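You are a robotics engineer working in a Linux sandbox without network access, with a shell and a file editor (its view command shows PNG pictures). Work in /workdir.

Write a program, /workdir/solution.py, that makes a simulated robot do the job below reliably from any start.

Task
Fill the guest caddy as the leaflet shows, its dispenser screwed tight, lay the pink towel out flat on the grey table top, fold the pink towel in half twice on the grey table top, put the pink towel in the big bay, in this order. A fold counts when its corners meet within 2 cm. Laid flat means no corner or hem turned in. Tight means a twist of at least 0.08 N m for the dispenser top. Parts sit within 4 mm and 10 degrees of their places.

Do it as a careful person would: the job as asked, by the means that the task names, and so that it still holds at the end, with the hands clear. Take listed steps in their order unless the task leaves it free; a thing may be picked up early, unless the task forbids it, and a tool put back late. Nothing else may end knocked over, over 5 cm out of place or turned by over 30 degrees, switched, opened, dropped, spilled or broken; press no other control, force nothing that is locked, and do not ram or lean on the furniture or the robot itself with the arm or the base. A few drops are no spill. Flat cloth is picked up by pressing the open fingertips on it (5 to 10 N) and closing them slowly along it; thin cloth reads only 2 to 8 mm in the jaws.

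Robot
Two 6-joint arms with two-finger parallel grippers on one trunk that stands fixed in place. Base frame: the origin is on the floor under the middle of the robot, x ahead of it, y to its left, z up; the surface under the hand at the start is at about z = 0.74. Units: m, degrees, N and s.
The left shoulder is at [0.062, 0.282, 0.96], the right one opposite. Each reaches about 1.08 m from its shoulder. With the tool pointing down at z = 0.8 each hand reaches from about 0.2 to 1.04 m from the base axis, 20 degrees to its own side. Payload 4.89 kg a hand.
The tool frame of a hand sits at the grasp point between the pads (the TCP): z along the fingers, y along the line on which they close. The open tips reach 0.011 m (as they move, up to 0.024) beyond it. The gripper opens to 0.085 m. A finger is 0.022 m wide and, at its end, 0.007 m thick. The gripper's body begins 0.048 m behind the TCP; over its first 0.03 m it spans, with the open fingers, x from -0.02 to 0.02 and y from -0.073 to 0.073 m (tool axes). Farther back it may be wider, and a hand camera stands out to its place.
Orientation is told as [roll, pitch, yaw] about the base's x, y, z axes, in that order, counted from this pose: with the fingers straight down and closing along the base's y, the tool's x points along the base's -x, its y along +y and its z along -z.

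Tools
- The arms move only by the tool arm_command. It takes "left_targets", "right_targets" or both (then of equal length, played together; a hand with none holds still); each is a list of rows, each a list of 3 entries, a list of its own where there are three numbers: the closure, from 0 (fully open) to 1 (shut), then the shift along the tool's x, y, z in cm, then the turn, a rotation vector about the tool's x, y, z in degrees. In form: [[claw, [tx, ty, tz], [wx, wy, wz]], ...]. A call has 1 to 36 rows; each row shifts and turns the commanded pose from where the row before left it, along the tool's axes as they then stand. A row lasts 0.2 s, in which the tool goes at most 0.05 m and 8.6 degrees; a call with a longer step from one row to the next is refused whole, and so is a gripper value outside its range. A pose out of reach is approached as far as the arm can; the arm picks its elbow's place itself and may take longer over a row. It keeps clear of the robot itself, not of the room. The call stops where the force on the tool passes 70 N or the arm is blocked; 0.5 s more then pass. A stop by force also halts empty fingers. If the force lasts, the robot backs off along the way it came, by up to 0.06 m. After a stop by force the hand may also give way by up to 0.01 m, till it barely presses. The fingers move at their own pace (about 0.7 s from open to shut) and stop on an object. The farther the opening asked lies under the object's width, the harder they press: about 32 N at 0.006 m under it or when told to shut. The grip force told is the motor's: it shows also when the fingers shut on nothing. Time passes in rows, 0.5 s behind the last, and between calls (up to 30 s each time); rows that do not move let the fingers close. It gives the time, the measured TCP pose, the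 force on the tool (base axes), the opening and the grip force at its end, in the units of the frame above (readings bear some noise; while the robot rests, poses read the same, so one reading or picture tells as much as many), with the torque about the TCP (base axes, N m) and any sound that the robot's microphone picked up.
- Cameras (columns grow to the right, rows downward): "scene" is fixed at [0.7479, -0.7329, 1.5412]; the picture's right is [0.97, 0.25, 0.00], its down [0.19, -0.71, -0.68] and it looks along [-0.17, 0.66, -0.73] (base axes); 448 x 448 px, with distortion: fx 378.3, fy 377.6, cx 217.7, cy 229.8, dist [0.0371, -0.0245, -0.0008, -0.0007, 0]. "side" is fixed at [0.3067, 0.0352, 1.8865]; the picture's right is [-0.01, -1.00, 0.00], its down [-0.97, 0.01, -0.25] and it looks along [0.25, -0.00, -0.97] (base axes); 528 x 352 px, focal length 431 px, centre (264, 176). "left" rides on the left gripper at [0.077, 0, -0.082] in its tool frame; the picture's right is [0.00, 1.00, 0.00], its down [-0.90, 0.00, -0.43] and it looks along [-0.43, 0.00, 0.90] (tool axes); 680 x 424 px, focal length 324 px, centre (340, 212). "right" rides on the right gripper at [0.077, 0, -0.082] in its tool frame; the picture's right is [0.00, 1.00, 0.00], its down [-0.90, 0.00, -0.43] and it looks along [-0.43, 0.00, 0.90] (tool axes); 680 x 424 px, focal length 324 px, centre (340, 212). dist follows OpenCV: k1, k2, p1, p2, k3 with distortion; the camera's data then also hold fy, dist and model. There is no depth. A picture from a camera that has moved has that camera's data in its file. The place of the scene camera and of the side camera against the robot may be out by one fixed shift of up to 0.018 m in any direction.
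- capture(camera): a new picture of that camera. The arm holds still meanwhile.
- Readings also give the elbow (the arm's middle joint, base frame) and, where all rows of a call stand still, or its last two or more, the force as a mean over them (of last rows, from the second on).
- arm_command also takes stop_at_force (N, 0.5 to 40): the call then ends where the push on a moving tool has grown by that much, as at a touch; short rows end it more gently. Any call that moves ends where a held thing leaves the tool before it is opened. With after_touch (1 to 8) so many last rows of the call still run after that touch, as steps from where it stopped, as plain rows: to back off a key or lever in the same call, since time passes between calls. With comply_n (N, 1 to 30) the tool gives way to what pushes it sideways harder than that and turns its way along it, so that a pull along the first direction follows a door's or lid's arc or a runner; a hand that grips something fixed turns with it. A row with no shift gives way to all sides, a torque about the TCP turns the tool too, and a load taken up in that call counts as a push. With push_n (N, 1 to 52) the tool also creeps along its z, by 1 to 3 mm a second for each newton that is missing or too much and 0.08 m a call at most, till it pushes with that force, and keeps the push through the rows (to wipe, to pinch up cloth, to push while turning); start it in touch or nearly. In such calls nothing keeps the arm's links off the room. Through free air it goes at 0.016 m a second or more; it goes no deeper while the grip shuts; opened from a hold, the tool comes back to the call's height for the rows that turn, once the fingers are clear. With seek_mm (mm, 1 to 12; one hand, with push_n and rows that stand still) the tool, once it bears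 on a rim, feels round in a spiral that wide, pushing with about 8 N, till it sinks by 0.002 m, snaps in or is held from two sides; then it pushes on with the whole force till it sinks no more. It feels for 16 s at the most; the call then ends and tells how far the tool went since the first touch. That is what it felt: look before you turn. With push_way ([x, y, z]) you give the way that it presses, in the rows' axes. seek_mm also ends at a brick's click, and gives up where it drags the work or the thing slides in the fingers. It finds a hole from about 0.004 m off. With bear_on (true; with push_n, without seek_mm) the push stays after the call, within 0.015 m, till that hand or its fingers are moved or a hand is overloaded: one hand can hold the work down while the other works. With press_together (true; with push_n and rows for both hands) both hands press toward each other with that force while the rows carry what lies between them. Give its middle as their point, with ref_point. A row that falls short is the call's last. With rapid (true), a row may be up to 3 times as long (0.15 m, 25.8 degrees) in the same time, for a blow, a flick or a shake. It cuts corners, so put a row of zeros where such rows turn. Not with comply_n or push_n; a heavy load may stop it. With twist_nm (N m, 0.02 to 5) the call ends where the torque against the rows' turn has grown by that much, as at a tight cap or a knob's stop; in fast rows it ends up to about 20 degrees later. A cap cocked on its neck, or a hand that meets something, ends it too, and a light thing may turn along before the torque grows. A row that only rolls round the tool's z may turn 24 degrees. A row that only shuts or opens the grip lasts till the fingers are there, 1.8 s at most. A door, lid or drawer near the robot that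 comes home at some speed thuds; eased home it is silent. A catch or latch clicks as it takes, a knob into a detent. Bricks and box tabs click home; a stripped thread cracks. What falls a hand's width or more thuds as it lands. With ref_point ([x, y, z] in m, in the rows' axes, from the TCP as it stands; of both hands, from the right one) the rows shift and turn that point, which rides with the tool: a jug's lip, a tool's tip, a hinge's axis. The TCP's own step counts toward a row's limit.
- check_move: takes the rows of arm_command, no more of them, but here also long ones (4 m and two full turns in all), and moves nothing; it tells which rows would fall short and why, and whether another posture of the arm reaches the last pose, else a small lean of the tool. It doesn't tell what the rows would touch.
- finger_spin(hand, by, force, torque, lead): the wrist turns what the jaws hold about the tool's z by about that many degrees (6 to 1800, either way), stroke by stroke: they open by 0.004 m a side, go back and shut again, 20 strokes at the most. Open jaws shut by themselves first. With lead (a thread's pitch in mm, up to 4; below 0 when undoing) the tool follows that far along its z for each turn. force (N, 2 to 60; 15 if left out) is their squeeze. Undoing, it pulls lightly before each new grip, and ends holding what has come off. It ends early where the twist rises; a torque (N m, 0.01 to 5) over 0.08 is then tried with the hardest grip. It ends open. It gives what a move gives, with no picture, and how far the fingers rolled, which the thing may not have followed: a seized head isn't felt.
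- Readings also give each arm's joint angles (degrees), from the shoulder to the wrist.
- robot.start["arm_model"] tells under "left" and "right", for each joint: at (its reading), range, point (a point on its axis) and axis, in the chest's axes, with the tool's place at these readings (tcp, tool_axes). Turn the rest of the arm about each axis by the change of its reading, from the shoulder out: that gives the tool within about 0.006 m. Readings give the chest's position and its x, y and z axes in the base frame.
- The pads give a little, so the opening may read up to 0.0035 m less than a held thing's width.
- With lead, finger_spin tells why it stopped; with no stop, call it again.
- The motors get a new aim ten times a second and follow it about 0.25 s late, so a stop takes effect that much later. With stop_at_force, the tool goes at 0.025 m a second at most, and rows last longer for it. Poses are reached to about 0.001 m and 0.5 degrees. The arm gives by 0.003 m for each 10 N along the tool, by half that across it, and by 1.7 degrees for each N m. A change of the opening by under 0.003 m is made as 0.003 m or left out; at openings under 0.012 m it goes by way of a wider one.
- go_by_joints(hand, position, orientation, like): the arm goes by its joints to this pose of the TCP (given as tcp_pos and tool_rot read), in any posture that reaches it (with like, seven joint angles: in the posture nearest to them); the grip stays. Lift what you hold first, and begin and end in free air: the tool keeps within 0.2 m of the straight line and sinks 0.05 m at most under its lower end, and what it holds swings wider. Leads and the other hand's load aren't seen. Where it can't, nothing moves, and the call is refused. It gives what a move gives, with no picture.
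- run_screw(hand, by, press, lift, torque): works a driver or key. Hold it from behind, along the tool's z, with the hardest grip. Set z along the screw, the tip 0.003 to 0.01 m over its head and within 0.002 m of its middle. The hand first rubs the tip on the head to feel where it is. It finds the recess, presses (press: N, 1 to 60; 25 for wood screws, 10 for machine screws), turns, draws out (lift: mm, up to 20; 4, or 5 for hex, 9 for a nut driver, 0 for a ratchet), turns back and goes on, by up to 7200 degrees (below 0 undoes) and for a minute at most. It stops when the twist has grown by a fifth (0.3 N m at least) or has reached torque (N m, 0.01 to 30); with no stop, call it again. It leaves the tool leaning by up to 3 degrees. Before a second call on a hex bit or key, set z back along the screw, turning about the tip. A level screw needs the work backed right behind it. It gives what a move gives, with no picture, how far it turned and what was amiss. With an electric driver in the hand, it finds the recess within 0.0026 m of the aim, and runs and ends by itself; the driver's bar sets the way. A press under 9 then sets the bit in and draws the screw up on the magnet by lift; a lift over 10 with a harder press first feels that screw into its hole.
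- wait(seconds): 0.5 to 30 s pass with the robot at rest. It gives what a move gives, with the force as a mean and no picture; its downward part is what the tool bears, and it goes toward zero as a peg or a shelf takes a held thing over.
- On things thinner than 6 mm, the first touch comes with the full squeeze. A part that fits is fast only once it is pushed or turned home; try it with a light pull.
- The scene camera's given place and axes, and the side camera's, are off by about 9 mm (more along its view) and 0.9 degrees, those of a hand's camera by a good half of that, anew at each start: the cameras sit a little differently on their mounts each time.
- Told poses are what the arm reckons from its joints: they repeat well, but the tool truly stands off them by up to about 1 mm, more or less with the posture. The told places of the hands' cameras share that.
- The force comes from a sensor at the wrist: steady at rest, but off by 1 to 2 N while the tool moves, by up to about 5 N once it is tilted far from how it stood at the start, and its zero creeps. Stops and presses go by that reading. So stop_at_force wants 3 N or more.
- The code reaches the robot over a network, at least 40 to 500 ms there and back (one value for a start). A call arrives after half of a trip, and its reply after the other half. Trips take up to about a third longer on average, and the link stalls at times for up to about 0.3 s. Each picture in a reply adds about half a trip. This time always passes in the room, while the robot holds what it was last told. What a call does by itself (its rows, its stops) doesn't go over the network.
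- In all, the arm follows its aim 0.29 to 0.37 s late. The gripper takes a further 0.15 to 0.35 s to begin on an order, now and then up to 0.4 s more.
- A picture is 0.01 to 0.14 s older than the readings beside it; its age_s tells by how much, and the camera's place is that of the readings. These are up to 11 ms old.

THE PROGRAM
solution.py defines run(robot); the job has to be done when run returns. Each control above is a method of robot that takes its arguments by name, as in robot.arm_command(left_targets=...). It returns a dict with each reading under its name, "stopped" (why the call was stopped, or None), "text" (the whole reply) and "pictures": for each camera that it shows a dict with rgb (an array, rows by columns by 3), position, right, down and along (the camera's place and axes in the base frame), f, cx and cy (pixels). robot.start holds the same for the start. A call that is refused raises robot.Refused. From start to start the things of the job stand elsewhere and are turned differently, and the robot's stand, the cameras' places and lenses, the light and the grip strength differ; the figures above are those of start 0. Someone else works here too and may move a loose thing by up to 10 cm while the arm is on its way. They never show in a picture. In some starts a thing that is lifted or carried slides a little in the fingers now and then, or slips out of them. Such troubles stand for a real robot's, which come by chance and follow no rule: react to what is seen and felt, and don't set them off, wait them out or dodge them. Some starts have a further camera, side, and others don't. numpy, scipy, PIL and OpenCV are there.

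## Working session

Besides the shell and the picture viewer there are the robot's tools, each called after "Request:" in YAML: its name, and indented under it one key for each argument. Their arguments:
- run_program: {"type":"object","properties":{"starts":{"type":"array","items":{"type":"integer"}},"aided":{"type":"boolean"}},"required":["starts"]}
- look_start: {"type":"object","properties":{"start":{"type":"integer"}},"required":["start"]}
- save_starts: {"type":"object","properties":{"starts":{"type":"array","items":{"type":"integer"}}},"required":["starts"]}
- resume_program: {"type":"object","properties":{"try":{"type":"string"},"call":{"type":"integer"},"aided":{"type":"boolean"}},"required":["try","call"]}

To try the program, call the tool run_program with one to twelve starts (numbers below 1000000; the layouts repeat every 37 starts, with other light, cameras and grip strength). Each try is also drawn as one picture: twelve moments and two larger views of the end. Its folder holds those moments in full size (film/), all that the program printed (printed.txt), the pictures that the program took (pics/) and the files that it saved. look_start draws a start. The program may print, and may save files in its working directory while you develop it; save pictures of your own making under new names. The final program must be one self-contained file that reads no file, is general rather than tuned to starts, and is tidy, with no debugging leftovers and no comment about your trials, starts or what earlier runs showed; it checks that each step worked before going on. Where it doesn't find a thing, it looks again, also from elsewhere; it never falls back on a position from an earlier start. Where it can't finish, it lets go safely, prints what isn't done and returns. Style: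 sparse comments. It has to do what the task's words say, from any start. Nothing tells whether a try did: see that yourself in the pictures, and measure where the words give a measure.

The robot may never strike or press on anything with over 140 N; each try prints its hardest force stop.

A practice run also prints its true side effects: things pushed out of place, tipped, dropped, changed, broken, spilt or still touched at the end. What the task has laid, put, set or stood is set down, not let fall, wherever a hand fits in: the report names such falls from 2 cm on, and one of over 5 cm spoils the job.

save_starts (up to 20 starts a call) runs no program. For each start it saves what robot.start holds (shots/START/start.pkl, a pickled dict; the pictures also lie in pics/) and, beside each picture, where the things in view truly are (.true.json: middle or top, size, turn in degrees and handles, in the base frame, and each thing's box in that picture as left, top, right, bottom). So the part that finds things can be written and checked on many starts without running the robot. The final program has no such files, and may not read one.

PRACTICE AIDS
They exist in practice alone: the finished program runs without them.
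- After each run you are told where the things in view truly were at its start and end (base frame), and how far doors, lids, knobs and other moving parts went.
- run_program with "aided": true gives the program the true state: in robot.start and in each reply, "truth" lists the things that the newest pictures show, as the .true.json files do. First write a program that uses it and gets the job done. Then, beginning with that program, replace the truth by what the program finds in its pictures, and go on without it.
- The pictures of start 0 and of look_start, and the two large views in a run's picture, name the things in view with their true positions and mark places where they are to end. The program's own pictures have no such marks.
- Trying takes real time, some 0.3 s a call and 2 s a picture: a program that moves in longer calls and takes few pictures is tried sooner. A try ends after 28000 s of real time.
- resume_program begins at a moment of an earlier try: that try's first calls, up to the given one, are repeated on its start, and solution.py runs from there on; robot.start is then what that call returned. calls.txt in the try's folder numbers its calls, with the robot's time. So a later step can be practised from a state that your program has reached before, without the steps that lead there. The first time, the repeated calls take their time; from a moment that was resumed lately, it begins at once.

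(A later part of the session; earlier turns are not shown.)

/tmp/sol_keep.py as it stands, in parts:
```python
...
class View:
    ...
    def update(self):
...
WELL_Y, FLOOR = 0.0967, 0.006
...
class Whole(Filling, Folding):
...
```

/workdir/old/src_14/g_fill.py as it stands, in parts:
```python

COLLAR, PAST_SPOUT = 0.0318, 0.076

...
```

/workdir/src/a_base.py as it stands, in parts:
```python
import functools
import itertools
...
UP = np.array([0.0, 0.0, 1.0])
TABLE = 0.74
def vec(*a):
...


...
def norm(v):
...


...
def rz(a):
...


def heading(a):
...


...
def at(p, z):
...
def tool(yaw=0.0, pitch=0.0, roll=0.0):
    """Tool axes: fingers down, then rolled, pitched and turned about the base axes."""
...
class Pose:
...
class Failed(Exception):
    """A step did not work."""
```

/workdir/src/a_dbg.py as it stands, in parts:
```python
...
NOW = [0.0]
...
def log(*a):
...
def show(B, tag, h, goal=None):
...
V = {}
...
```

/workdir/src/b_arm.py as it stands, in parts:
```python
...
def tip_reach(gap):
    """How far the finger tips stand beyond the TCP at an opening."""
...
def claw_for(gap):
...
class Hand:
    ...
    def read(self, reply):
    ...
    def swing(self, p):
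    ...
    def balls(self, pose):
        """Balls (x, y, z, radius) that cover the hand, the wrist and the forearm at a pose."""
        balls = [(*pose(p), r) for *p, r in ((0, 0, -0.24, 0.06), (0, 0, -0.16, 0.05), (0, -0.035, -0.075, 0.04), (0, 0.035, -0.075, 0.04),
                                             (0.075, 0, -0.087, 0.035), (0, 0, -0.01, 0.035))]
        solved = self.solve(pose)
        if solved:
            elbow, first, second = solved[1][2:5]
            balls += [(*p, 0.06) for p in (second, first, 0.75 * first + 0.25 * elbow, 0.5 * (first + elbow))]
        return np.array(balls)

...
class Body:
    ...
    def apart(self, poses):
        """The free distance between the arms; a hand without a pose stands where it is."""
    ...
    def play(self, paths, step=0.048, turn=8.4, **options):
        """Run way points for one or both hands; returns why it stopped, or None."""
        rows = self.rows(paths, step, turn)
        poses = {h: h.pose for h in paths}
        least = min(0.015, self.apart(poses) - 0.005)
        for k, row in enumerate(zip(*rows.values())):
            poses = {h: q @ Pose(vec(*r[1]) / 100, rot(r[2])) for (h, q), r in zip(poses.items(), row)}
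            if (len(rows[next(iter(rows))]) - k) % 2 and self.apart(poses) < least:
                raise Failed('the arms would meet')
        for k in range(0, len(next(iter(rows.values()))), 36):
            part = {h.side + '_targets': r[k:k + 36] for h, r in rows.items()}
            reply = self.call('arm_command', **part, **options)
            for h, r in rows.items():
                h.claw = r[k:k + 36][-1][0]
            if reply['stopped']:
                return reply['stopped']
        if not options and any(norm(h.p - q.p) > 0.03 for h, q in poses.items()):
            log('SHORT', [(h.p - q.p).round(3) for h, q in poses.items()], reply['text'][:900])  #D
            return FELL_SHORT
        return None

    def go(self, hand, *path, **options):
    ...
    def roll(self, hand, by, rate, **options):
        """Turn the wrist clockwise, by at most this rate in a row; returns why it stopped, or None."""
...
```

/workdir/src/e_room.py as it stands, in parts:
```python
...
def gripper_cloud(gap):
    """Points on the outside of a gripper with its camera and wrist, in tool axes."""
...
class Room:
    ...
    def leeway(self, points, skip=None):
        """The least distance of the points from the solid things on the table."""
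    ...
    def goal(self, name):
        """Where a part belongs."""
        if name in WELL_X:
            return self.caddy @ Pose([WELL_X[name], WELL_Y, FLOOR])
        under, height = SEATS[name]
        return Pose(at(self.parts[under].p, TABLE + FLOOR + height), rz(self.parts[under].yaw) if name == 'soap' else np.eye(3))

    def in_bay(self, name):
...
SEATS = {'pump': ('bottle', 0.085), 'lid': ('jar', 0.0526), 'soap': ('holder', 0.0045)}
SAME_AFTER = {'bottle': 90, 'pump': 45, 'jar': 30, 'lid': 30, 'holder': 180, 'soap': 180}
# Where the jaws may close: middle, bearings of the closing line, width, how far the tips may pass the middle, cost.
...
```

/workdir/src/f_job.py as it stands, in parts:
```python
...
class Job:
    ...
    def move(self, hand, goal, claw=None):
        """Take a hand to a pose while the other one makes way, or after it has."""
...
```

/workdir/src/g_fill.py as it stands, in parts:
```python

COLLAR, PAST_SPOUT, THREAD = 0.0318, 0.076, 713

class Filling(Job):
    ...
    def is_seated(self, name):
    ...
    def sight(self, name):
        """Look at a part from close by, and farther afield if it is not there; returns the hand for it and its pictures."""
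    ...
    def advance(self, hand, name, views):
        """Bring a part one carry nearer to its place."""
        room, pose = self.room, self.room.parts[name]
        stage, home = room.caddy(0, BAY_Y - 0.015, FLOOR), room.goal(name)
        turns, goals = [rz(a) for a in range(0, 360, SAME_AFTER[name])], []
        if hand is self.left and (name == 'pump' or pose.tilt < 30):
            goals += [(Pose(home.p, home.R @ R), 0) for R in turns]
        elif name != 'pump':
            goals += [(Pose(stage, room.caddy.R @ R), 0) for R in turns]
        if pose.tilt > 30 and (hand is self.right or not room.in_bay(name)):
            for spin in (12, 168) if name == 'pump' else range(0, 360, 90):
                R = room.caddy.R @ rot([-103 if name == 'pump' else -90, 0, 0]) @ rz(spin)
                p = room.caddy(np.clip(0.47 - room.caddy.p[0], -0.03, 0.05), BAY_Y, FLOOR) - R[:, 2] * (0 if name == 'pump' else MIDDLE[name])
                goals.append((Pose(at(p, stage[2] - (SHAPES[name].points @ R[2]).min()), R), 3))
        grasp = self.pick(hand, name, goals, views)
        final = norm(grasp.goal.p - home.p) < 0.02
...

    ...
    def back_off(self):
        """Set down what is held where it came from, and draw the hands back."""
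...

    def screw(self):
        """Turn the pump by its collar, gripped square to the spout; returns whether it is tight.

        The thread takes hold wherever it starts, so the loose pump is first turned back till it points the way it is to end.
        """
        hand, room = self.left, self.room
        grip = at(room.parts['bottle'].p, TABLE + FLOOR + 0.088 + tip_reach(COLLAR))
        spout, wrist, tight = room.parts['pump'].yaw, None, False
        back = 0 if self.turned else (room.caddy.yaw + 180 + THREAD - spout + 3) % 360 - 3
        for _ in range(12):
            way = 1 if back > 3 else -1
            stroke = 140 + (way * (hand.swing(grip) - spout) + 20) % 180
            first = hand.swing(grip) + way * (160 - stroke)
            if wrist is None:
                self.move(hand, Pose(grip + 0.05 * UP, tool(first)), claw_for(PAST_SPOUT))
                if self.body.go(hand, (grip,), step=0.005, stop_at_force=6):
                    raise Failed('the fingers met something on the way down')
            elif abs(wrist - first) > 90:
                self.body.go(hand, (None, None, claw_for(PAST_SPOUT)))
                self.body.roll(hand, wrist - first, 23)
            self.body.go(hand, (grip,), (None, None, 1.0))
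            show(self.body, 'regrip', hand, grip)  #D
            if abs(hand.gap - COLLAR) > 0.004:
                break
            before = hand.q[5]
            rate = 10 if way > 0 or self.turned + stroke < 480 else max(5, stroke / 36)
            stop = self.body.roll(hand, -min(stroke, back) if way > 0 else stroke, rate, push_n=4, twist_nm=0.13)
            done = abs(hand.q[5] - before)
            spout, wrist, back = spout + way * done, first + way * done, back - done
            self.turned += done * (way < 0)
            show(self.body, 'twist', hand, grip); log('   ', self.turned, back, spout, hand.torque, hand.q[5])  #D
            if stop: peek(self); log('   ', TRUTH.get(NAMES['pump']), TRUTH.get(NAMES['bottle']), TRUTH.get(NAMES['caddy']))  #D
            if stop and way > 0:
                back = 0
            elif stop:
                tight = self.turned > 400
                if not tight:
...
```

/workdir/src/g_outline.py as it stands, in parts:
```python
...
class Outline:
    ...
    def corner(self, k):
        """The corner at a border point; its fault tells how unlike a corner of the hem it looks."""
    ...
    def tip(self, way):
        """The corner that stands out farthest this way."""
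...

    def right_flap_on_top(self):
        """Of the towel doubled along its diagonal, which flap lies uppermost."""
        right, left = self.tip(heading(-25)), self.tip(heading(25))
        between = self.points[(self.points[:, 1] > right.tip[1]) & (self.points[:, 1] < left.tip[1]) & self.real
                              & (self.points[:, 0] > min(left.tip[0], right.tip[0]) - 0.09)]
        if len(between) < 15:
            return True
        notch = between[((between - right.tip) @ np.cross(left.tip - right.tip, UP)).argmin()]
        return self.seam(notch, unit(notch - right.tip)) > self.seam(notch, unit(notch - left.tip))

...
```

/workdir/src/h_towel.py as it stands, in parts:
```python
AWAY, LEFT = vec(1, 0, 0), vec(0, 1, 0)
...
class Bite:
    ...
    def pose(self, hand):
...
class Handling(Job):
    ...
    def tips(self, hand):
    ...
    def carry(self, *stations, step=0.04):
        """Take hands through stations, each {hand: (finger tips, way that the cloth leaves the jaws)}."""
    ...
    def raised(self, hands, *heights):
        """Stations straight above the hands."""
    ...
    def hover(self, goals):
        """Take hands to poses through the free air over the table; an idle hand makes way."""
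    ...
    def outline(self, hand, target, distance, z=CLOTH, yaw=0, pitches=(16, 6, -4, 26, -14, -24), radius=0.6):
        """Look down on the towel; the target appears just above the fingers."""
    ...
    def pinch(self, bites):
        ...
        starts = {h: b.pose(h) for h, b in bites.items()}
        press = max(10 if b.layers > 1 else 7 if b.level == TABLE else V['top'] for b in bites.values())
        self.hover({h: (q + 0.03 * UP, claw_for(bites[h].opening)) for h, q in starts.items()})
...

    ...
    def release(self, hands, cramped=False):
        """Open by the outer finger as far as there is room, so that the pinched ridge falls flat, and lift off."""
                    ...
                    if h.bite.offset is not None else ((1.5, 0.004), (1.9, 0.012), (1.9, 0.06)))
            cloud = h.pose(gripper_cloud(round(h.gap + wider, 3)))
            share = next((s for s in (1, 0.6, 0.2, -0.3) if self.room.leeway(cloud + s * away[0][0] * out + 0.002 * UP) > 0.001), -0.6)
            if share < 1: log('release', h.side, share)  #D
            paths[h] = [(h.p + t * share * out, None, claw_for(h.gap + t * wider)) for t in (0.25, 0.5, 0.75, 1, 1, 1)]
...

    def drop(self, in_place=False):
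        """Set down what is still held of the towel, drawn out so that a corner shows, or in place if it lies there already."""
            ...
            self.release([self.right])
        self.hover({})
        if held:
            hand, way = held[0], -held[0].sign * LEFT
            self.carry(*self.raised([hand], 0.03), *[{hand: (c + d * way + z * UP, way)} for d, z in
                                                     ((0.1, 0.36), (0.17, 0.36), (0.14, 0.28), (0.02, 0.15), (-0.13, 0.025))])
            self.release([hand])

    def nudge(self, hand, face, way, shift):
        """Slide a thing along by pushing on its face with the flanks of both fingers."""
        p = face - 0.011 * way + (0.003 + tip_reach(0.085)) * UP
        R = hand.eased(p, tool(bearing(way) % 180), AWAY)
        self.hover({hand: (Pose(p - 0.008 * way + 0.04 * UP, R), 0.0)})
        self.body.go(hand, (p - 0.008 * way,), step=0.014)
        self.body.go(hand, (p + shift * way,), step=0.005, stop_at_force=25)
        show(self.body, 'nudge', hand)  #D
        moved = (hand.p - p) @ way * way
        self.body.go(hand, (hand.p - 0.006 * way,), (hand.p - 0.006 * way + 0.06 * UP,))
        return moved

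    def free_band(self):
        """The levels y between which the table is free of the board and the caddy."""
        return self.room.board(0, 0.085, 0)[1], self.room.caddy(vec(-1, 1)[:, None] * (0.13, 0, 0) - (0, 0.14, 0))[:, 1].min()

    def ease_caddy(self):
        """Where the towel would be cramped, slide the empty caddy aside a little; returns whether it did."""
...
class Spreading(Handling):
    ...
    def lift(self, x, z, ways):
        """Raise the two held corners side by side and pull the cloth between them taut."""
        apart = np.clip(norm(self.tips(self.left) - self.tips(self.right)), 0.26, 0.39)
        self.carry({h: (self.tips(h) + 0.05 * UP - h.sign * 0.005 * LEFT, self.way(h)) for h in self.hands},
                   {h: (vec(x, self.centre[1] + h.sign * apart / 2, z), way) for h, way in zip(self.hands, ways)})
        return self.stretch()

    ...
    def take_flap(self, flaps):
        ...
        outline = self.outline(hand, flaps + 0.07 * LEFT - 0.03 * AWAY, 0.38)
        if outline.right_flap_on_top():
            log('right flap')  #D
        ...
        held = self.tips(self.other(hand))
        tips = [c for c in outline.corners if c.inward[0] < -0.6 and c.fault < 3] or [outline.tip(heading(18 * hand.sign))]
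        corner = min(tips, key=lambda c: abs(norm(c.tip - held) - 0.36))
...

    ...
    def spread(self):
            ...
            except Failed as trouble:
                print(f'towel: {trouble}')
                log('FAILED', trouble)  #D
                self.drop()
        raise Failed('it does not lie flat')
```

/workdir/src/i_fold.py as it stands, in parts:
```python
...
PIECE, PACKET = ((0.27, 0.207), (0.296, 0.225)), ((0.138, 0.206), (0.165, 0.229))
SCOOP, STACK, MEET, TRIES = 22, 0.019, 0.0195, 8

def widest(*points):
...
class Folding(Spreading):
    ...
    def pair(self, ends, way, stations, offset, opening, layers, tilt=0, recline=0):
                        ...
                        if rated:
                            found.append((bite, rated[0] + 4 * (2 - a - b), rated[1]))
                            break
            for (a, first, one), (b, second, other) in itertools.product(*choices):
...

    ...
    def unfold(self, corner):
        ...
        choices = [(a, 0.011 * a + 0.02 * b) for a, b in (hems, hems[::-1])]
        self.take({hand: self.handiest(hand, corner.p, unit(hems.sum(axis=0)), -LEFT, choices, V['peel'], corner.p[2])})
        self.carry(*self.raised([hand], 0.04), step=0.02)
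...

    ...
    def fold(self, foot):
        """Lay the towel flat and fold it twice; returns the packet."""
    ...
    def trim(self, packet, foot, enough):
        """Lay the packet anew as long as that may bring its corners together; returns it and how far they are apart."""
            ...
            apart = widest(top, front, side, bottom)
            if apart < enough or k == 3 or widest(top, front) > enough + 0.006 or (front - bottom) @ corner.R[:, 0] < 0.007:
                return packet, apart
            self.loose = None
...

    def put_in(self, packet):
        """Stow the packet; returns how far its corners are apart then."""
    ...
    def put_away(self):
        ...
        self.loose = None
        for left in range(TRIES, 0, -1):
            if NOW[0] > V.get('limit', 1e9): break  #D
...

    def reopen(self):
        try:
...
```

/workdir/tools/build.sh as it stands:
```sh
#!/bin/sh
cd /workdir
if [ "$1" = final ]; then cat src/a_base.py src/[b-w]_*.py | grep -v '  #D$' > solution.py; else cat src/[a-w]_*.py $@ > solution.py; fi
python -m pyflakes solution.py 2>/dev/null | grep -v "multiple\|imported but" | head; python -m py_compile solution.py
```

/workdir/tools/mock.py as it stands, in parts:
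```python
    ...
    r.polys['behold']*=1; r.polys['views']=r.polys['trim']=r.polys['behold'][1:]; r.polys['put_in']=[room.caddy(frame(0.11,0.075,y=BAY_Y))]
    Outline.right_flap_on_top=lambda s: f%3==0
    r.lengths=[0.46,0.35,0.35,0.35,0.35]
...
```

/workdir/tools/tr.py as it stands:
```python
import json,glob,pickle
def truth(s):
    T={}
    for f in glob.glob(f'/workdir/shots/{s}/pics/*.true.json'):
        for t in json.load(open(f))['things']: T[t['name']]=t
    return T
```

```bash
cd /workdir; cp -r src old/src_18; python - <<'E'
import re
def sub(f,a,b,n=1):
    s=open(f).read(); assert s.count(a)>=1,(f,a); open(f,'w').write(s.replace(a,b) if n==0 else s.replace(a,b,n))
f='src/b_arm.py'
sub(f,'that cover the hand, the wrist and the forearm at a pose','that cover the hand and the arm at a pose')
sub(f,'''            elbow, first, second = solved[1][2:5]
            balls += [(*p, 0.06) for p in (second, first, 0.75 * first + 0.25 * elbow, 0.5 * (first + elbow))]
''','''            base, shoulder, elbow, first, second = solved[1][:5]
            balls += [(*p, 0.06) for p in (second, first, 0.75 * first + 0.25 * elbow, 0.5 * (first + elbow))]
            balls += [(*(shoulder + t * (elbow - base)), 0.04) for t in np.linspace(0, 1, 8)]
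''')
sub(f,'least = min(0.015, self.apart(poses) - 0.005)','least = min(0.008, self.apart(poses) - 0.012)')

f='src/h_towel.py'
sub(f,'''            cloud = h.pose(gripper_cloud(round(h.gap + wider, 3)))
            share = next((s for s in (1, 0.6, 0.2, -0.3) if self.room.leeway(cloud + s * away[0][0] * out + 0.002 * UP) > 0.001), -0.6)
''','''            clouds = [(t * away[0][0] * out, h.pose(gripper_cloud(round(h.gap + t * wider, 3))) + 0.002 * UP) for t in (0.2, 0.4, 0.6, 0.8, 1)]
            share = next((s for s in (1, 0.6, 0.2, -0.3) if all(self.room.leeway(c + s * d) > 0.001 for d, c in clouds)), -0.6)
''')
sub(f,'''        self.hover({})
        if held:
            hand, way = held[0], -held[0].sign * LEFT
            self.carry(*self.raised([hand], 0.03), *[{hand: (c + d * way + z * UP, way)} for d, z in
                                                     ((0.1, 0.36), (0.17, 0.36), (0.14, 0.28), (0.02, 0.15), (-0.13, 0.025))])
            self.release([hand])
''','''        if held:
            hand, way = held[0], -held[0].sign * LEFT
            with contextlib.suppress(Failed):
                self.hover({})
            self.carry(*self.raised([hand], 0.03))
            self.hover({})
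            self.carry(*[{hand: (c + d * way + z * UP, way)} for d, z in ((0.1, 0.36), (0.17, 0.36), (0.14, 0.28), (0.02, 0.15), (-0.13, 0.025))])
            self.release([hand])
        self.hover({})

    def recover(self, trouble, in_place=False):
        """Report a setback with the towel and free the hands."""
        print(f'towel: {trouble}')
        log('FAILED', trouble)  #D
        try:
            self.drop(in_place)
        except Failed as again:
            print(f'towel: {again}')
            log('FAILED again', again)  #D
            for hand in filter(self.holds, self.hands):
                self.body.go(hand, (at(hand.p, TABLE + 0.08),), stop_at_force=6)
                self.release([hand])
''')
sub(f,'''        apart = np.clip(norm(self.tips(self.left) - self.tips(self.right)), 0.26, 0.39)
        self.carry({h: (self.tips(h) + 0.05 * UP - h.sign * 0.005 * LEFT, self.way(h)) for h in self.hands},
                   {h: (vec(x, self.centre[1] + h.sign * apart / 2, z), way) for h, way in zip(self.hands, ways)})
''','''        apart = np.clip(norm(self.tips(self.left) - self.tips(self.right)), 0.26, 0.39)
        self.carry({h: (self.tips(h) + 0.05 * UP - h.sign * 0.005 * (apart > 0.26) * LEFT, self.way(h)) for h in self.hands},
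                   {h: (vec(x, self.centre[1] + h.sign * apart / 2, z), way) for h, way in zip(self.hands, ways)})
''')
sub(f,'if outline.right_flap_on_top():','if outline.right_flap_on_top(flaps):')
sub(f,'tips = [c for c in outline.corners if c.inward[0] < -0.6 and c.fault < 3] or [outline.tip(heading(18 * hand.sign))]','tips = outline.flaps(flaps) or [outline.tip(heading(18 * hand.sign))]')
sub(f,'''                print(f'towel: {trouble}')
                log('FAILED', trouble)  #D
                self.drop()
''','''                self.recover(trouble)
''')
sub(f,"V['top']",'5')
sub('src/a_base.py','import functools','import contextlib\nimport functools')

f='src/g_outline.py'
sub(f,'''    def right_flap_on_top(self):
        """Of the towel doubled along its diagonal, which flap lies uppermost."""
        right, left = self.tip(heading(-25)), self.tip(heading(25))
''','''    def flaps(self, middle):
        """Of the towel doubled along its diagonal, the corners that point away from the robot."""
        return [c for c in self.corners if c.inward[0] < -0.6 and c.fault < 3 and c.tip[0] > middle[0] - 0.06]

    def right_flap_on_top(self, middle):
        """Which of the two flaps lies uppermost."""
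        right, left, shown = self.tip(heading(-25)), self.tip(heading(25)), self.flaps(middle)
''')
sub(f,'''        if len(between) < 15:
            return True
''','''        if len(shown) == 1 or len(between) < 15:
            return (shown[0] if shown else right).tip[1] < middle[1]
''')

f='src/i_fold.py'
sub(f,'''                            found.append((bite, rated[0] + 4 * (2 - a - b), rated[1]))
''','''                            loose_hems = layers == 2 and p is ends[1]
                            found.append((bite, rated[0] + 4 * (2 - a - b) + 0.4 * abs(lean) * loose_hems, rated[1]))
''')
sub(f,'''                print(f'towel: {trouble}')
                log('FAILED', trouble)  #D
                self.drop(in_place=True)
''','''                self.recover(trouble, in_place=True)
''')
sub(f,'''                print(f'towel: {trouble}')
                log('FAILED', trouble)  #D
                self.drop()
''','''                self.recover(trouble)
''')
sub(f,'''            print(f'towel: {trouble}')
            log('FAILED', trouble)  #D
            self.drop()
''','''            self.recover(trouble)
''')
sub(f,'''            if apart < enough or k == 3 or widest(top, front) > enough + 0.006 or (front - bottom) @ corner.R[:, 0] < 0.007:
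''','''            if apart < enough - 0.004 * (k == 0) or k == 3 or widest(top, front) > V['hope']:
''')
sub(f,"V['peel']",'0.036')

f='src/g_fill.py'
sub(f,'COLLAR, PAST_SPOUT, THREAD = 0.0318, 0.076, 713','COLLAR, PAST_SPOUT, SPOUT_BEARING = 0.0318, 0.076, 173')
sub(f,'''            goals += [(Pose(home.p, home.R @ R), 0) for R in turns]
''','''            goals += [(Pose(home.p, home.R @ R), 2.5 * (name == 'pump' and k > 0)) for k, R in enumerate(turns)]
''')
s=open(f).read()
a=s.index('    def screw(self):')
s=s[:a]+'''    def screw(self):
        """Turn the pump by its collar, gripped square to the spout; returns whether it is tight."""
        hand, room = self.left, self.room
        grip = at(room.parts['bottle'].p, TABLE + FLOOR + 0.088 + tip_reach(COLLAR))
        spout, wrist, tight = room.parts['pump'].yaw, None, False
        for _ in range(12):
            stroke = 140 + (spout - hand.swing(grip) + 20) % 180
            first = hand.swing(grip) + stroke - 160
            if wrist is None:
                self.move(hand, Pose(grip + 0.05 * UP, tool(first)), claw_for(PAST_SPOUT))
                if self.body.go(hand, (grip,), step=0.005, stop_at_force=6):
                    raise Failed('the fingers met something on the way down')
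            else:
                self.body.go(hand, (None, None, claw_for(PAST_SPOUT)))
                self.body.roll(hand, wrist - first, 23)
            self.body.go(hand, (grip,), (None, None, 1.0))
            show(self.body, 'regrip', hand, grip)  #D
            if abs(hand.gap - COLLAR) > 0.004:
                break
            before = hand.q[5]
            stop = self.body.roll(hand, stroke, 10 if self.turned + stroke < 480 else max(5, stroke / 36), push_n=4, twist_nm=0.13)
            done = abs(hand.q[5] - before)
            spout, wrist, self.turned = spout - done, first - done, self.turned + done
            show(self.body, 'twist', hand, grip); log('   ', self.turned, spout, hand.torque, hand.q[5])  #D
            if stop:
                tight = self.turned > 400
                if not tight:
                    self.body.roll(hand, -min(90, done + 1), 10)
                    spout, self.turned = spout + min(90, done + 1), self.turned + 150
                break
        room.parts['pump'] = Pose(room.parts['pump'].p, rz(spout))
        self.body.go(hand, (None, None, claw_for(0.06)), (None,), (hand.p + 0.06 * UP,), step=0.03)
        if tight:
            self.sight('pump')
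        return tight and self.is_seated('pump')
'''
s=s.replace('COLLAR, PAST_SPOUT, SPOUT_BEARING = 0.0318, 0.076, 173','COLLAR, PAST_SPOUT = 0.0318, 0.076')
open(f,'w').write(s)
f='src/e_room.py'
sub(f,'''        return Pose(at(self.parts[under].p, TABLE + FLOOR + height), rz(self.parts[under].yaw) if name == 'soap' else np.eye(3))
''','''        yaw = self.parts[under].yaw if name == 'soap' else self.caddy.yaw + SPOUT_BEARING
        return Pose(at(self.parts[under].p, TABLE + FLOOR + height), rz(yaw))
''')
sub(f,"SAME_AFTER = {","# Set on with its spout this way, the pump points to the caddy's near side once it is tight.\nSPOUT_BEARING = 173\nSAME_AFTER = {")
E
grep -n "goal(" src/*.py | grep -v "x_" | cut -c1-190; sed -n '/def fit_standing/,/^def /p' src/d_search.py
```

```text
src/e_room.py:57:    def goal(self, name):
src/f_job.py:130:            near = best_views(views, room.goal(name).p, 3)
src/f_job.py:131:            fits.append((fit_standing(room.goal(name), near, ()), near))
src/g_fill.py:25:                    self.room.parts[name] = Pose(at(pose.p, self.room.goal(name).p[2]), rz(pose.yaw))
src/g_fill.py:35:        pose, goal, slack = self.room.parts[name], self.room.goal(name), 2 if name == 'pump' else 1
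src/g_fill.py:56:                loose = (0.003, 0.003, 0.002, 3, 3, 6) if norm(room.parts[name].p - room.goal(name).p) < 0.012 else (0.005, 0.005, 0.003, 4, 4, 6)
src/g_fill.py:73:        stage, home = room.caddy(0, BAY_Y - 0.015, FLOOR), room.goal(name)
src/g_fill.py:177:        place = (room.goal(name) if final else room.caddy).inverse() @ grasp.goal
src/g_fill.py:181:            return (room.goal(name) if final else room.caddy) @ place @ hand.held[1].inverse()
src/g_fill.py:205:            room.parts[name] = Pose(room.goal(name).p, rz(room.parts[name].yaw))
def fit_standing(pose, views, others):
    """Fit the upright pump, whichever way its spout points."""
    shape, loose = SHAPES['pump'], (0.003, 0.003, 0.002, 3, 3, 8)
    pose = fit(shape, pose, views, (8, 5, 3), loose, others)
    turned = [Pose(pose.p, pose.R @ rz(a)) for a in range(0, 360, 4)]
    pose = max(turned, key=lambda q: support(SPOUT, q, views) + 0.08 * (q is turned[0]))
    return fit(shape, pose, views, (4, 3, 2), loose, others)


def fit_resting(name, pose, views, level, others):
```

```bash
cd /workdir; python - <<'E'
def sub(f,a,b,n=1):
    s=open(f).read(); assert s.count(a)>=1,(f,a); open(f,'w').write(s.replace(a,b) if n==0 else s.replace(a,b,n))
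f='src/i_fold.py'
sub(f,'SCOOP, STACK, MEET, TRIES = 22, 0.019, 0.0195, 8','SCOOP, STACK, TRIES = 22, 0.019, 8')
s=open(f).read()
a=s.index('        for left in range(TRIES'); b=s.index('    def reopen(self)')
s=s[:a]+'''        for k, enough in enumerate(np.linspace(0.018, 0.02, TRIES), 1):
            if NOW[0] > V.get('limit', 1e9): break  #D
            attempt(k)  #D
            try:
                self.reopen()
                packet, apart = self.trim(self.fold(foot), foot, enough)
                if apart < enough + V.get('lax', 0) or k == TRIES:
                    apart = max(apart, self.put_in(packet))
                    if apart < enough + V.get('never', 0):
                        return
                raise Failed(f'its corners lie {apart * 1000:.0f} mm apart')
            except Failed as trouble:
                self.recover(trouble)
        raise Failed('the towel is not folded well and in the bay')

'''+s[b:]
open(f,'w').write(s)
E
cat > src/x_all.py <<'E'

def variant(robot):
    V.update(seed=int(robot.start['right_tcp_pos'][0] * 1e4), limit=1080, sq=-25, bay=-40, never=-1, lax=0.003, hope=0.027, sqo=0.065, sto=0.065,
             f1=dict(open=0.047, bias=0.001, drag=0.04, low=0.004, aside=(0.018, -0.018), recline=60),
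             f2=dict(open=0.051, bias=0.0005, drag=0.05, low=0.012, aside=(0.022, -0.028), recline=45))
    return 9
def attempt(left):
    r = np.random.default_rng(V['seed'] * 10 + left)
    V['f2'].update(aside=(0.022, r.choice([-0.026, -0.030])), bias=r.choice([-0.001, 0.001]))
    log('ATTEMPT', left, V['f2']['aside'][1], V['f2']['bias'] * 1000)
import traceback
def _install(self, name, real=Whole.install):
    try:
        if NOW[0] < 700: real(self, name)
    except Exception:
        log('CRASH', traceback.format_exc()); self.back_off()
Whole.install = _install
E
tools/build.sh src/x_all.py; sed -i 's/Outline.right_flap_on_top=lambda s:/Outline.right_flap_on_top=lambda s,m:/' tools/mock.py; (time python tools/mock.py "[(9,0),(28,1),(12,2)]") 2>&1 | cut -c1-200 > v/m1.txt & python tools/mock.py "[(27,2),(33,1),(16,0),(3,0)]" 2>&1 | cut -c1-200 > v/m2.txt; wait; cat v/m1.txt v/m2.txt
```

```text
start 9 [ 0.373 -0.16   0.74 ] 0.215 0.553 [-0.395  0.075]
    ATTEMPT 1 -0.030 -1.000
  call 29 [('left', 'walls', 0.002)] 1
  call 30 [('left', 'walls', 0.002)] 1
    release right -0.300
    pair 0.778 0.052 True -0/12/t0/r60 -0/12/t0/r60
    pair 0.372 0.043 False -90/-0/t0/r45 90/0/t0/r45
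    APART table 2.125 [[8.0,4.0],[6.0,2.0],[6.0,3.0],[7.0,3.0]] 
    pair 2.058 0.054 True 90/-24/t22/r-40 90/0/t22/r-40
    APART bay 3.457 [[8.0,7.0],[7.0,6.0],[7.0,6.0],[10.0,8.0]] 
towel: its corners lie 3 mm apart
    FAILED its corners lie 3 mm apart
    ATTEMPT 2 -0.030 -1.000
    pair 0.778 0.052 True -0/12/t0/r60 -0/12/t0/r60
towel: the first fold does not lie well
    FAILED the first fold does not lie well
  FAILED the towel is not folded well and in the bay ['<module>', 'put_away']
  time 355.1000000000002 calls 109 9
Traceback (most recent call last):
  File "/workdir/tools/mock.py", line 54, in <module>
    room.caddy=Pose(at(T['guest caddy']['centre'],.74)); t=T['guest set board']; room.board=Pose(at(t['centre'],.74),rz(wrap(t['yaw']+90,180)))
                                                           ~^^^^^^^^^^^^^^^^^^^
KeyError: 'guest set board'

real	0m34.177s
user	0m26.616s
sys	0m0.467s
start 27 [ 0.531 -0.163  0.74 ] 0.315 0.746 [-0.398  0.072]
    ATTEMPT 1 -0.026 -1.000
    pair 0.356 0.056 False -0/-0/t0/r60 -0/12/t0/r60
    pair 0.367 0.047 False -90/-0/t0/r45 90/0/t0/r45
    APART table 2.125 [[8.0,4.0],[6.0,2.0],[6.0,3.0],[7.0,3.0]] 
    pair 1.287 0.052 True 90/-12/t22/r-40 90/12/t22/r-40
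    APART bay 3.457 [[8.0,7.0],[7.0,6.0],[7.0,6.0],[10.0,8.0]] 
towel: its corners lie 3 mm apart
    FAILED its corners lie 3 mm apart
    ATTEMPT 2 -0.030 -1.000
    pair 0.356 0.056 False -0/-0/t0/r60 -0/12/t0/r60
towel: the first fold does not lie well
    FAILED the first fold does not lie well
  FAILED the towel is not folded well and in the bay ['<module>', 'put_away']
  time 334.1000000000002 calls 101 9
start 33 [ 0.586 -0.111  0.74 ] 0.415 0.766 [-0.346  0.124]
    ATTEMPT 1 -0.026 -1.000
    pair 0.391 0.071 False -0/-12/t0/r60 -0/0/t0/r60
    pair 0.415 0.047 False -90/-0/t0/r45 90/0/t0/r45
    APART table 2.125 [[8.0,4.0],[6.0,2.0],[6.0,3.0],[7.0,3.0]] 
    pair 1.411 0.050 True 90/-12/t22/r-40 90/12/t22/r-40
    APART bay 3.457 [[8.0,7.0],[7.0,6.0],[7.0,6.0],[10.0,7.0]] 
towel: its corners lie 3 mm apart
    FAILED its corners lie 3 mm apart
    ATTEMPT 2 -0.026 -1.000
    pair 0.391 0.071 False -0/-12/t0/r60 -0/0/t0/r60
towel: the first fold does not lie well
    FAILED the first fold does not lie well
  FAILED the towel is not folded well and in the bay ['<module>', 'put_away']
  time 334.5000000000002 calls 101 9
start 16 [ 0.46 -0.16  0.74] 0.265 0.64 [-0.395  0.075]
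    ATTEMPT 1 -0.026 1.000
  call 29 [('left', 'walls', 0.002)] 1
  call 30 [('left', 'walls', 0.002)] 1
  call 40 [('right', 'reach', (0.26, -0.31, 1.05), 0), ('right', 'reach', (0.26, -0.32, 1.05), 0), ('right', 'reach', (0.26, -0.33, 1.05), 0)] 4
    pair 0.415 0.045 False -0/-0/t0/r60 -0/12/t0/r60
    pair 0.349 0.047 False -90/-0/t0/r45 90/0/t0/r45
    APART table 2.125 [[8.0,4.0],[6.0,2.0],[6.0,3.0],[7.0,3.0]] 
    pair 1.404 0.052 True 90/-12/t22/r-40 90/12/t22/r-40
    APART bay 3.457 [[8.0,7.0],[7.0,6.0],[7.0,6.0],[10.0,8.0]] 
towel: its corners lie 3 mm apart
    FAILED its corners lie 3 mm apart
    ATTEMPT 2 -0.026 -1.000
    pair 0.415 0.045 False -0/-0/t0/r60 -0/12/t0/r60
towel: the first fold does not lie well
    FAILED the first fold does not lie well
  FAILED the towel is not folded well and in the bay ['<module>', 'put_away']
  time 355.10000000000025 calls 109 9
start 3 [ 0.484 -0.06   0.74 ] 0.265 0.664 [-0.295  0.175]
    ATTEMPT 1 -0.030 -1.000
  call 29 [('left', 'walls', 0.002)] 1
  call 30 [('left', 'walls', 0.002)] 1
    pair 0.430 0.090 True -0/0/t0/r60 -0/-12/t0/r60
    pair 0.390 0.043 False -90/-0/t0/r45 90/0/t0/r45
    APART table 2.125 [[8.0,4.0],[6.0,2.0],[6.0,3.0],[7.0,3.0]] 
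    pair 1.580 0.046 True 90/-12/t22/r-40 90/12/t22/r-40
  call 87 [('left', 'reach', (0.51, 0.2, 0.91), -180)] 1
    APART bay 3.137 [[8.0,7.0],[7.0,6.0],[7.0,6.0],[10.0,6.0]] 
towel: its corners lie 3 mm apart
    FAILED its corners lie 3 mm apart
  call 88 [('left', 'reach', (0.51, 0.2, 0.94), -180), ('left', 'reach', (0.51, 0.2, 0.97), -180)] 2
    ATTEMPT 2 -0.026 1.000
    pair 0.430 0.090 True -0/0/t0/r60 -0/-12/t0/r60
towel: the first fold does not lie well
    FAILED the first fold does not lie well
  FAILED the towel is not folded well and in the bay ['<module>', 'put_away']
  time 355.7000000000003 calls 109 9
```

```bash
cd /workdir; cp solution.py v/batchB.py; cat > solution.py <<'E'
import time
def run(robot):
    print(time.time())
    for _ in range(2):
        robot.wait(seconds=10)
    print(time.time())
E
```

```text
(no output)
```

Request:
run_program:
  starts: [0]
  aided: true

```text
start 0: the program ran to its end; ended at 21 s after 2 calls; force stops 0; side effects: none; picture: runs/035_start0/film.png
truly, at the start (base frame, m): square dispenser bottle middle [0.683, -0.376, 0.785], turned -3.0 degrees; round guest jar middle [0.5, -0.495, 0.779], turned 90.0 degrees; wooden jar lid middle [0.505, -0.405, 0.763], turned 90.0 degrees; oblong soap holder middle [0.647, -0.462, 0.76], turned 67.0 degrees; yellow guest soap middle [0.636, -0.219, 0.755], turned 144.0 degrees; dispenser top middle [0.429, -0.339, 0.762], turned -3.0 degrees; pink towel middle [0.484, -0.15, 0.76], its own corners [[0.505, -0.271, 0.745], [0.561, -0.171, 0.749], [0.618, -0.049, 0.743], [0.467, -0.234, 0.793]], 30% lying open; grey table top top [0.695, -0.1, 0.74], turned -90.0 degrees; big bay top [0.495, 0.136, 0.746], turned -90.0 degrees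; guest caddy middle [0.495, 0.18, 0.755], turned -90.0 degrees; guest set board middle [0.495, -0.45, 0.782], turned -90.0 degrees; caddy leaflet middle [0.873, -0.052, 0.873], turned -87.0 degrees
truly, at the end (base frame, m): square dispenser bottle middle [0.683, -0.376, 0.785], turned -3.0 degrees; round guest jar middle [0.5, -0.495, 0.779], turned 90.0 degrees; wooden jar lid middle [0.505, -0.405, 0.763], turned 90.0 degrees; oblong soap holder middle [0.647, -0.462, 0.76], turned 67.0 degrees; yellow guest soap middle [0.636, -0.219, 0.755], turned 144.0 degrees; dispenser top middle [0.429, -0.339, 0.762], turned -3.0 degrees; pink towel middle [0.484, -0.15, 0.76], its own corners [[0.505, -0.271, 0.745], [0.561, -0.171, 0.749], [0.618, -0.049, 0.743], [0.467, -0.234, 0.793]], 30% lying open; grey table top top [0.695, -0.1, 0.74], turned -90.0 degrees; big bay top [0.495, 0.136, 0.746], turned -90.0 degrees; guest caddy middle [0.495, 0.18, 0.755], turned -90.0 degrees; guest set board middle [0.495, -0.45, 0.782], turned -90.0 degrees; caddy leaflet middle [0.873, -0.052, 0.873], turned -87.0 degrees
1798261543.6874185
1798261611.9000814
```

Request:
run_program:
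  starts: [1]
  aided: true

```text
start 1: the program ran to its end; ended at 21 s after 2 calls; force stops 0; side effects: none; picture: runs/036_start1/film.png
truly, at the start (base frame, m): square dispenser bottle middle [0.573, -0.296, 0.765], turned -167.0 degrees; round guest jar middle [0.469, -0.492, 0.779], turned -153.0 degrees; wooden jar lid middle [0.505, -0.405, 0.763], turned 90.0 degrees; oblong soap holder middle [0.454, -0.643, 0.751], turned -38.0 degrees; yellow guest soap middle [0.361, -0.375, 0.764], turned -105.0 degrees; dispenser top middle [0.376, -0.477, 0.768], turned 23.0 degrees; pink towel middle [0.482, -0.168, 0.759], its own corners [[0.51, -0.293, 0.745], [0.602, -0.178, 0.743], [0.604, -0.052, 0.746], [0.474, -0.253, 0.797]], 33% lying open; grey table top top [0.695, -0.1, 0.74], turned -90.0 degrees; big bay top [0.495, 0.136, 0.746], turned -90.0 degrees; caddy leaflet middle [0.8, -0.059, 0.873], turned -90.0 degrees; guest caddy middle [0.495, 0.18, 0.755], turned -90.0 degrees; guest set board middle [0.495, -0.45, 0.782], turned -90.0 degrees
truly, at the end (base frame, m): square dispenser bottle middle [0.573, -0.296, 0.765], turned -167.0 degrees; round guest jar middle [0.469, -0.492, 0.779], turned -153.0 degrees; wooden jar lid middle [0.505, -0.405, 0.763], turned 90.0 degrees; oblong soap holder middle [0.454, -0.643, 0.751], turned -38.0 degrees; yellow guest soap middle [0.361, -0.375, 0.764], turned -105.0 degrees; dispenser top middle [0.376, -0.477, 0.768], turned 23.0 degrees; pink towel middle [0.482, -0.168, 0.759], its own corners [[0.51, -0.293, 0.745], [0.602, -0.178, 0.743], [0.604, -0.052, 0.746], [0.474, -0.253, 0.797]], 33% lying open; grey table top top [0.695, -0.1, 0.74], turned -90.0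 degrees; big bay top [0.495, 0.136, 0.746], turned -90.0 degrees; caddy leaflet middle [0.8, -0.059, 0.873], turned -90.0 degrees; guest caddy middle [0.495, 0.18, 0.755], turned -90.0 degrees; guest set board middle [0.495, -0.45, 0.782], turned -90.0 degrees
1798261707.8186805
1798261782.0203922
```

```bash
cd /workdir; for d in runs/035* runs/036*; do echo $d $(stat -c '%y' $d/solution.py $d/printed.txt | cut -c12-19); cat $d/printed.txt; done
```

```text
runs/035_start0 05:05:43 05:06:51
1798261543.6874185
1798261611.9000814
runs/036_start1 05:08:26 05:09:42
1798261707.8186805
1798261782.0203922
```

```bash
cd /workdir; tools/build.sh src/x_all.py; ASM=1 python tools/mock.py "[(9,0),(33,1)]" 2>&1 | cut -c1-200 | tail -8
```

```text
False
True
True
start 33 [ 0.586 -0.111  0.74 ] 0.415 0.766 [-0.346  0.124]
  call 11 [('left', 'bottle', -0.004), ('left', 'pump', -0.008)] 2
False
True
True
```

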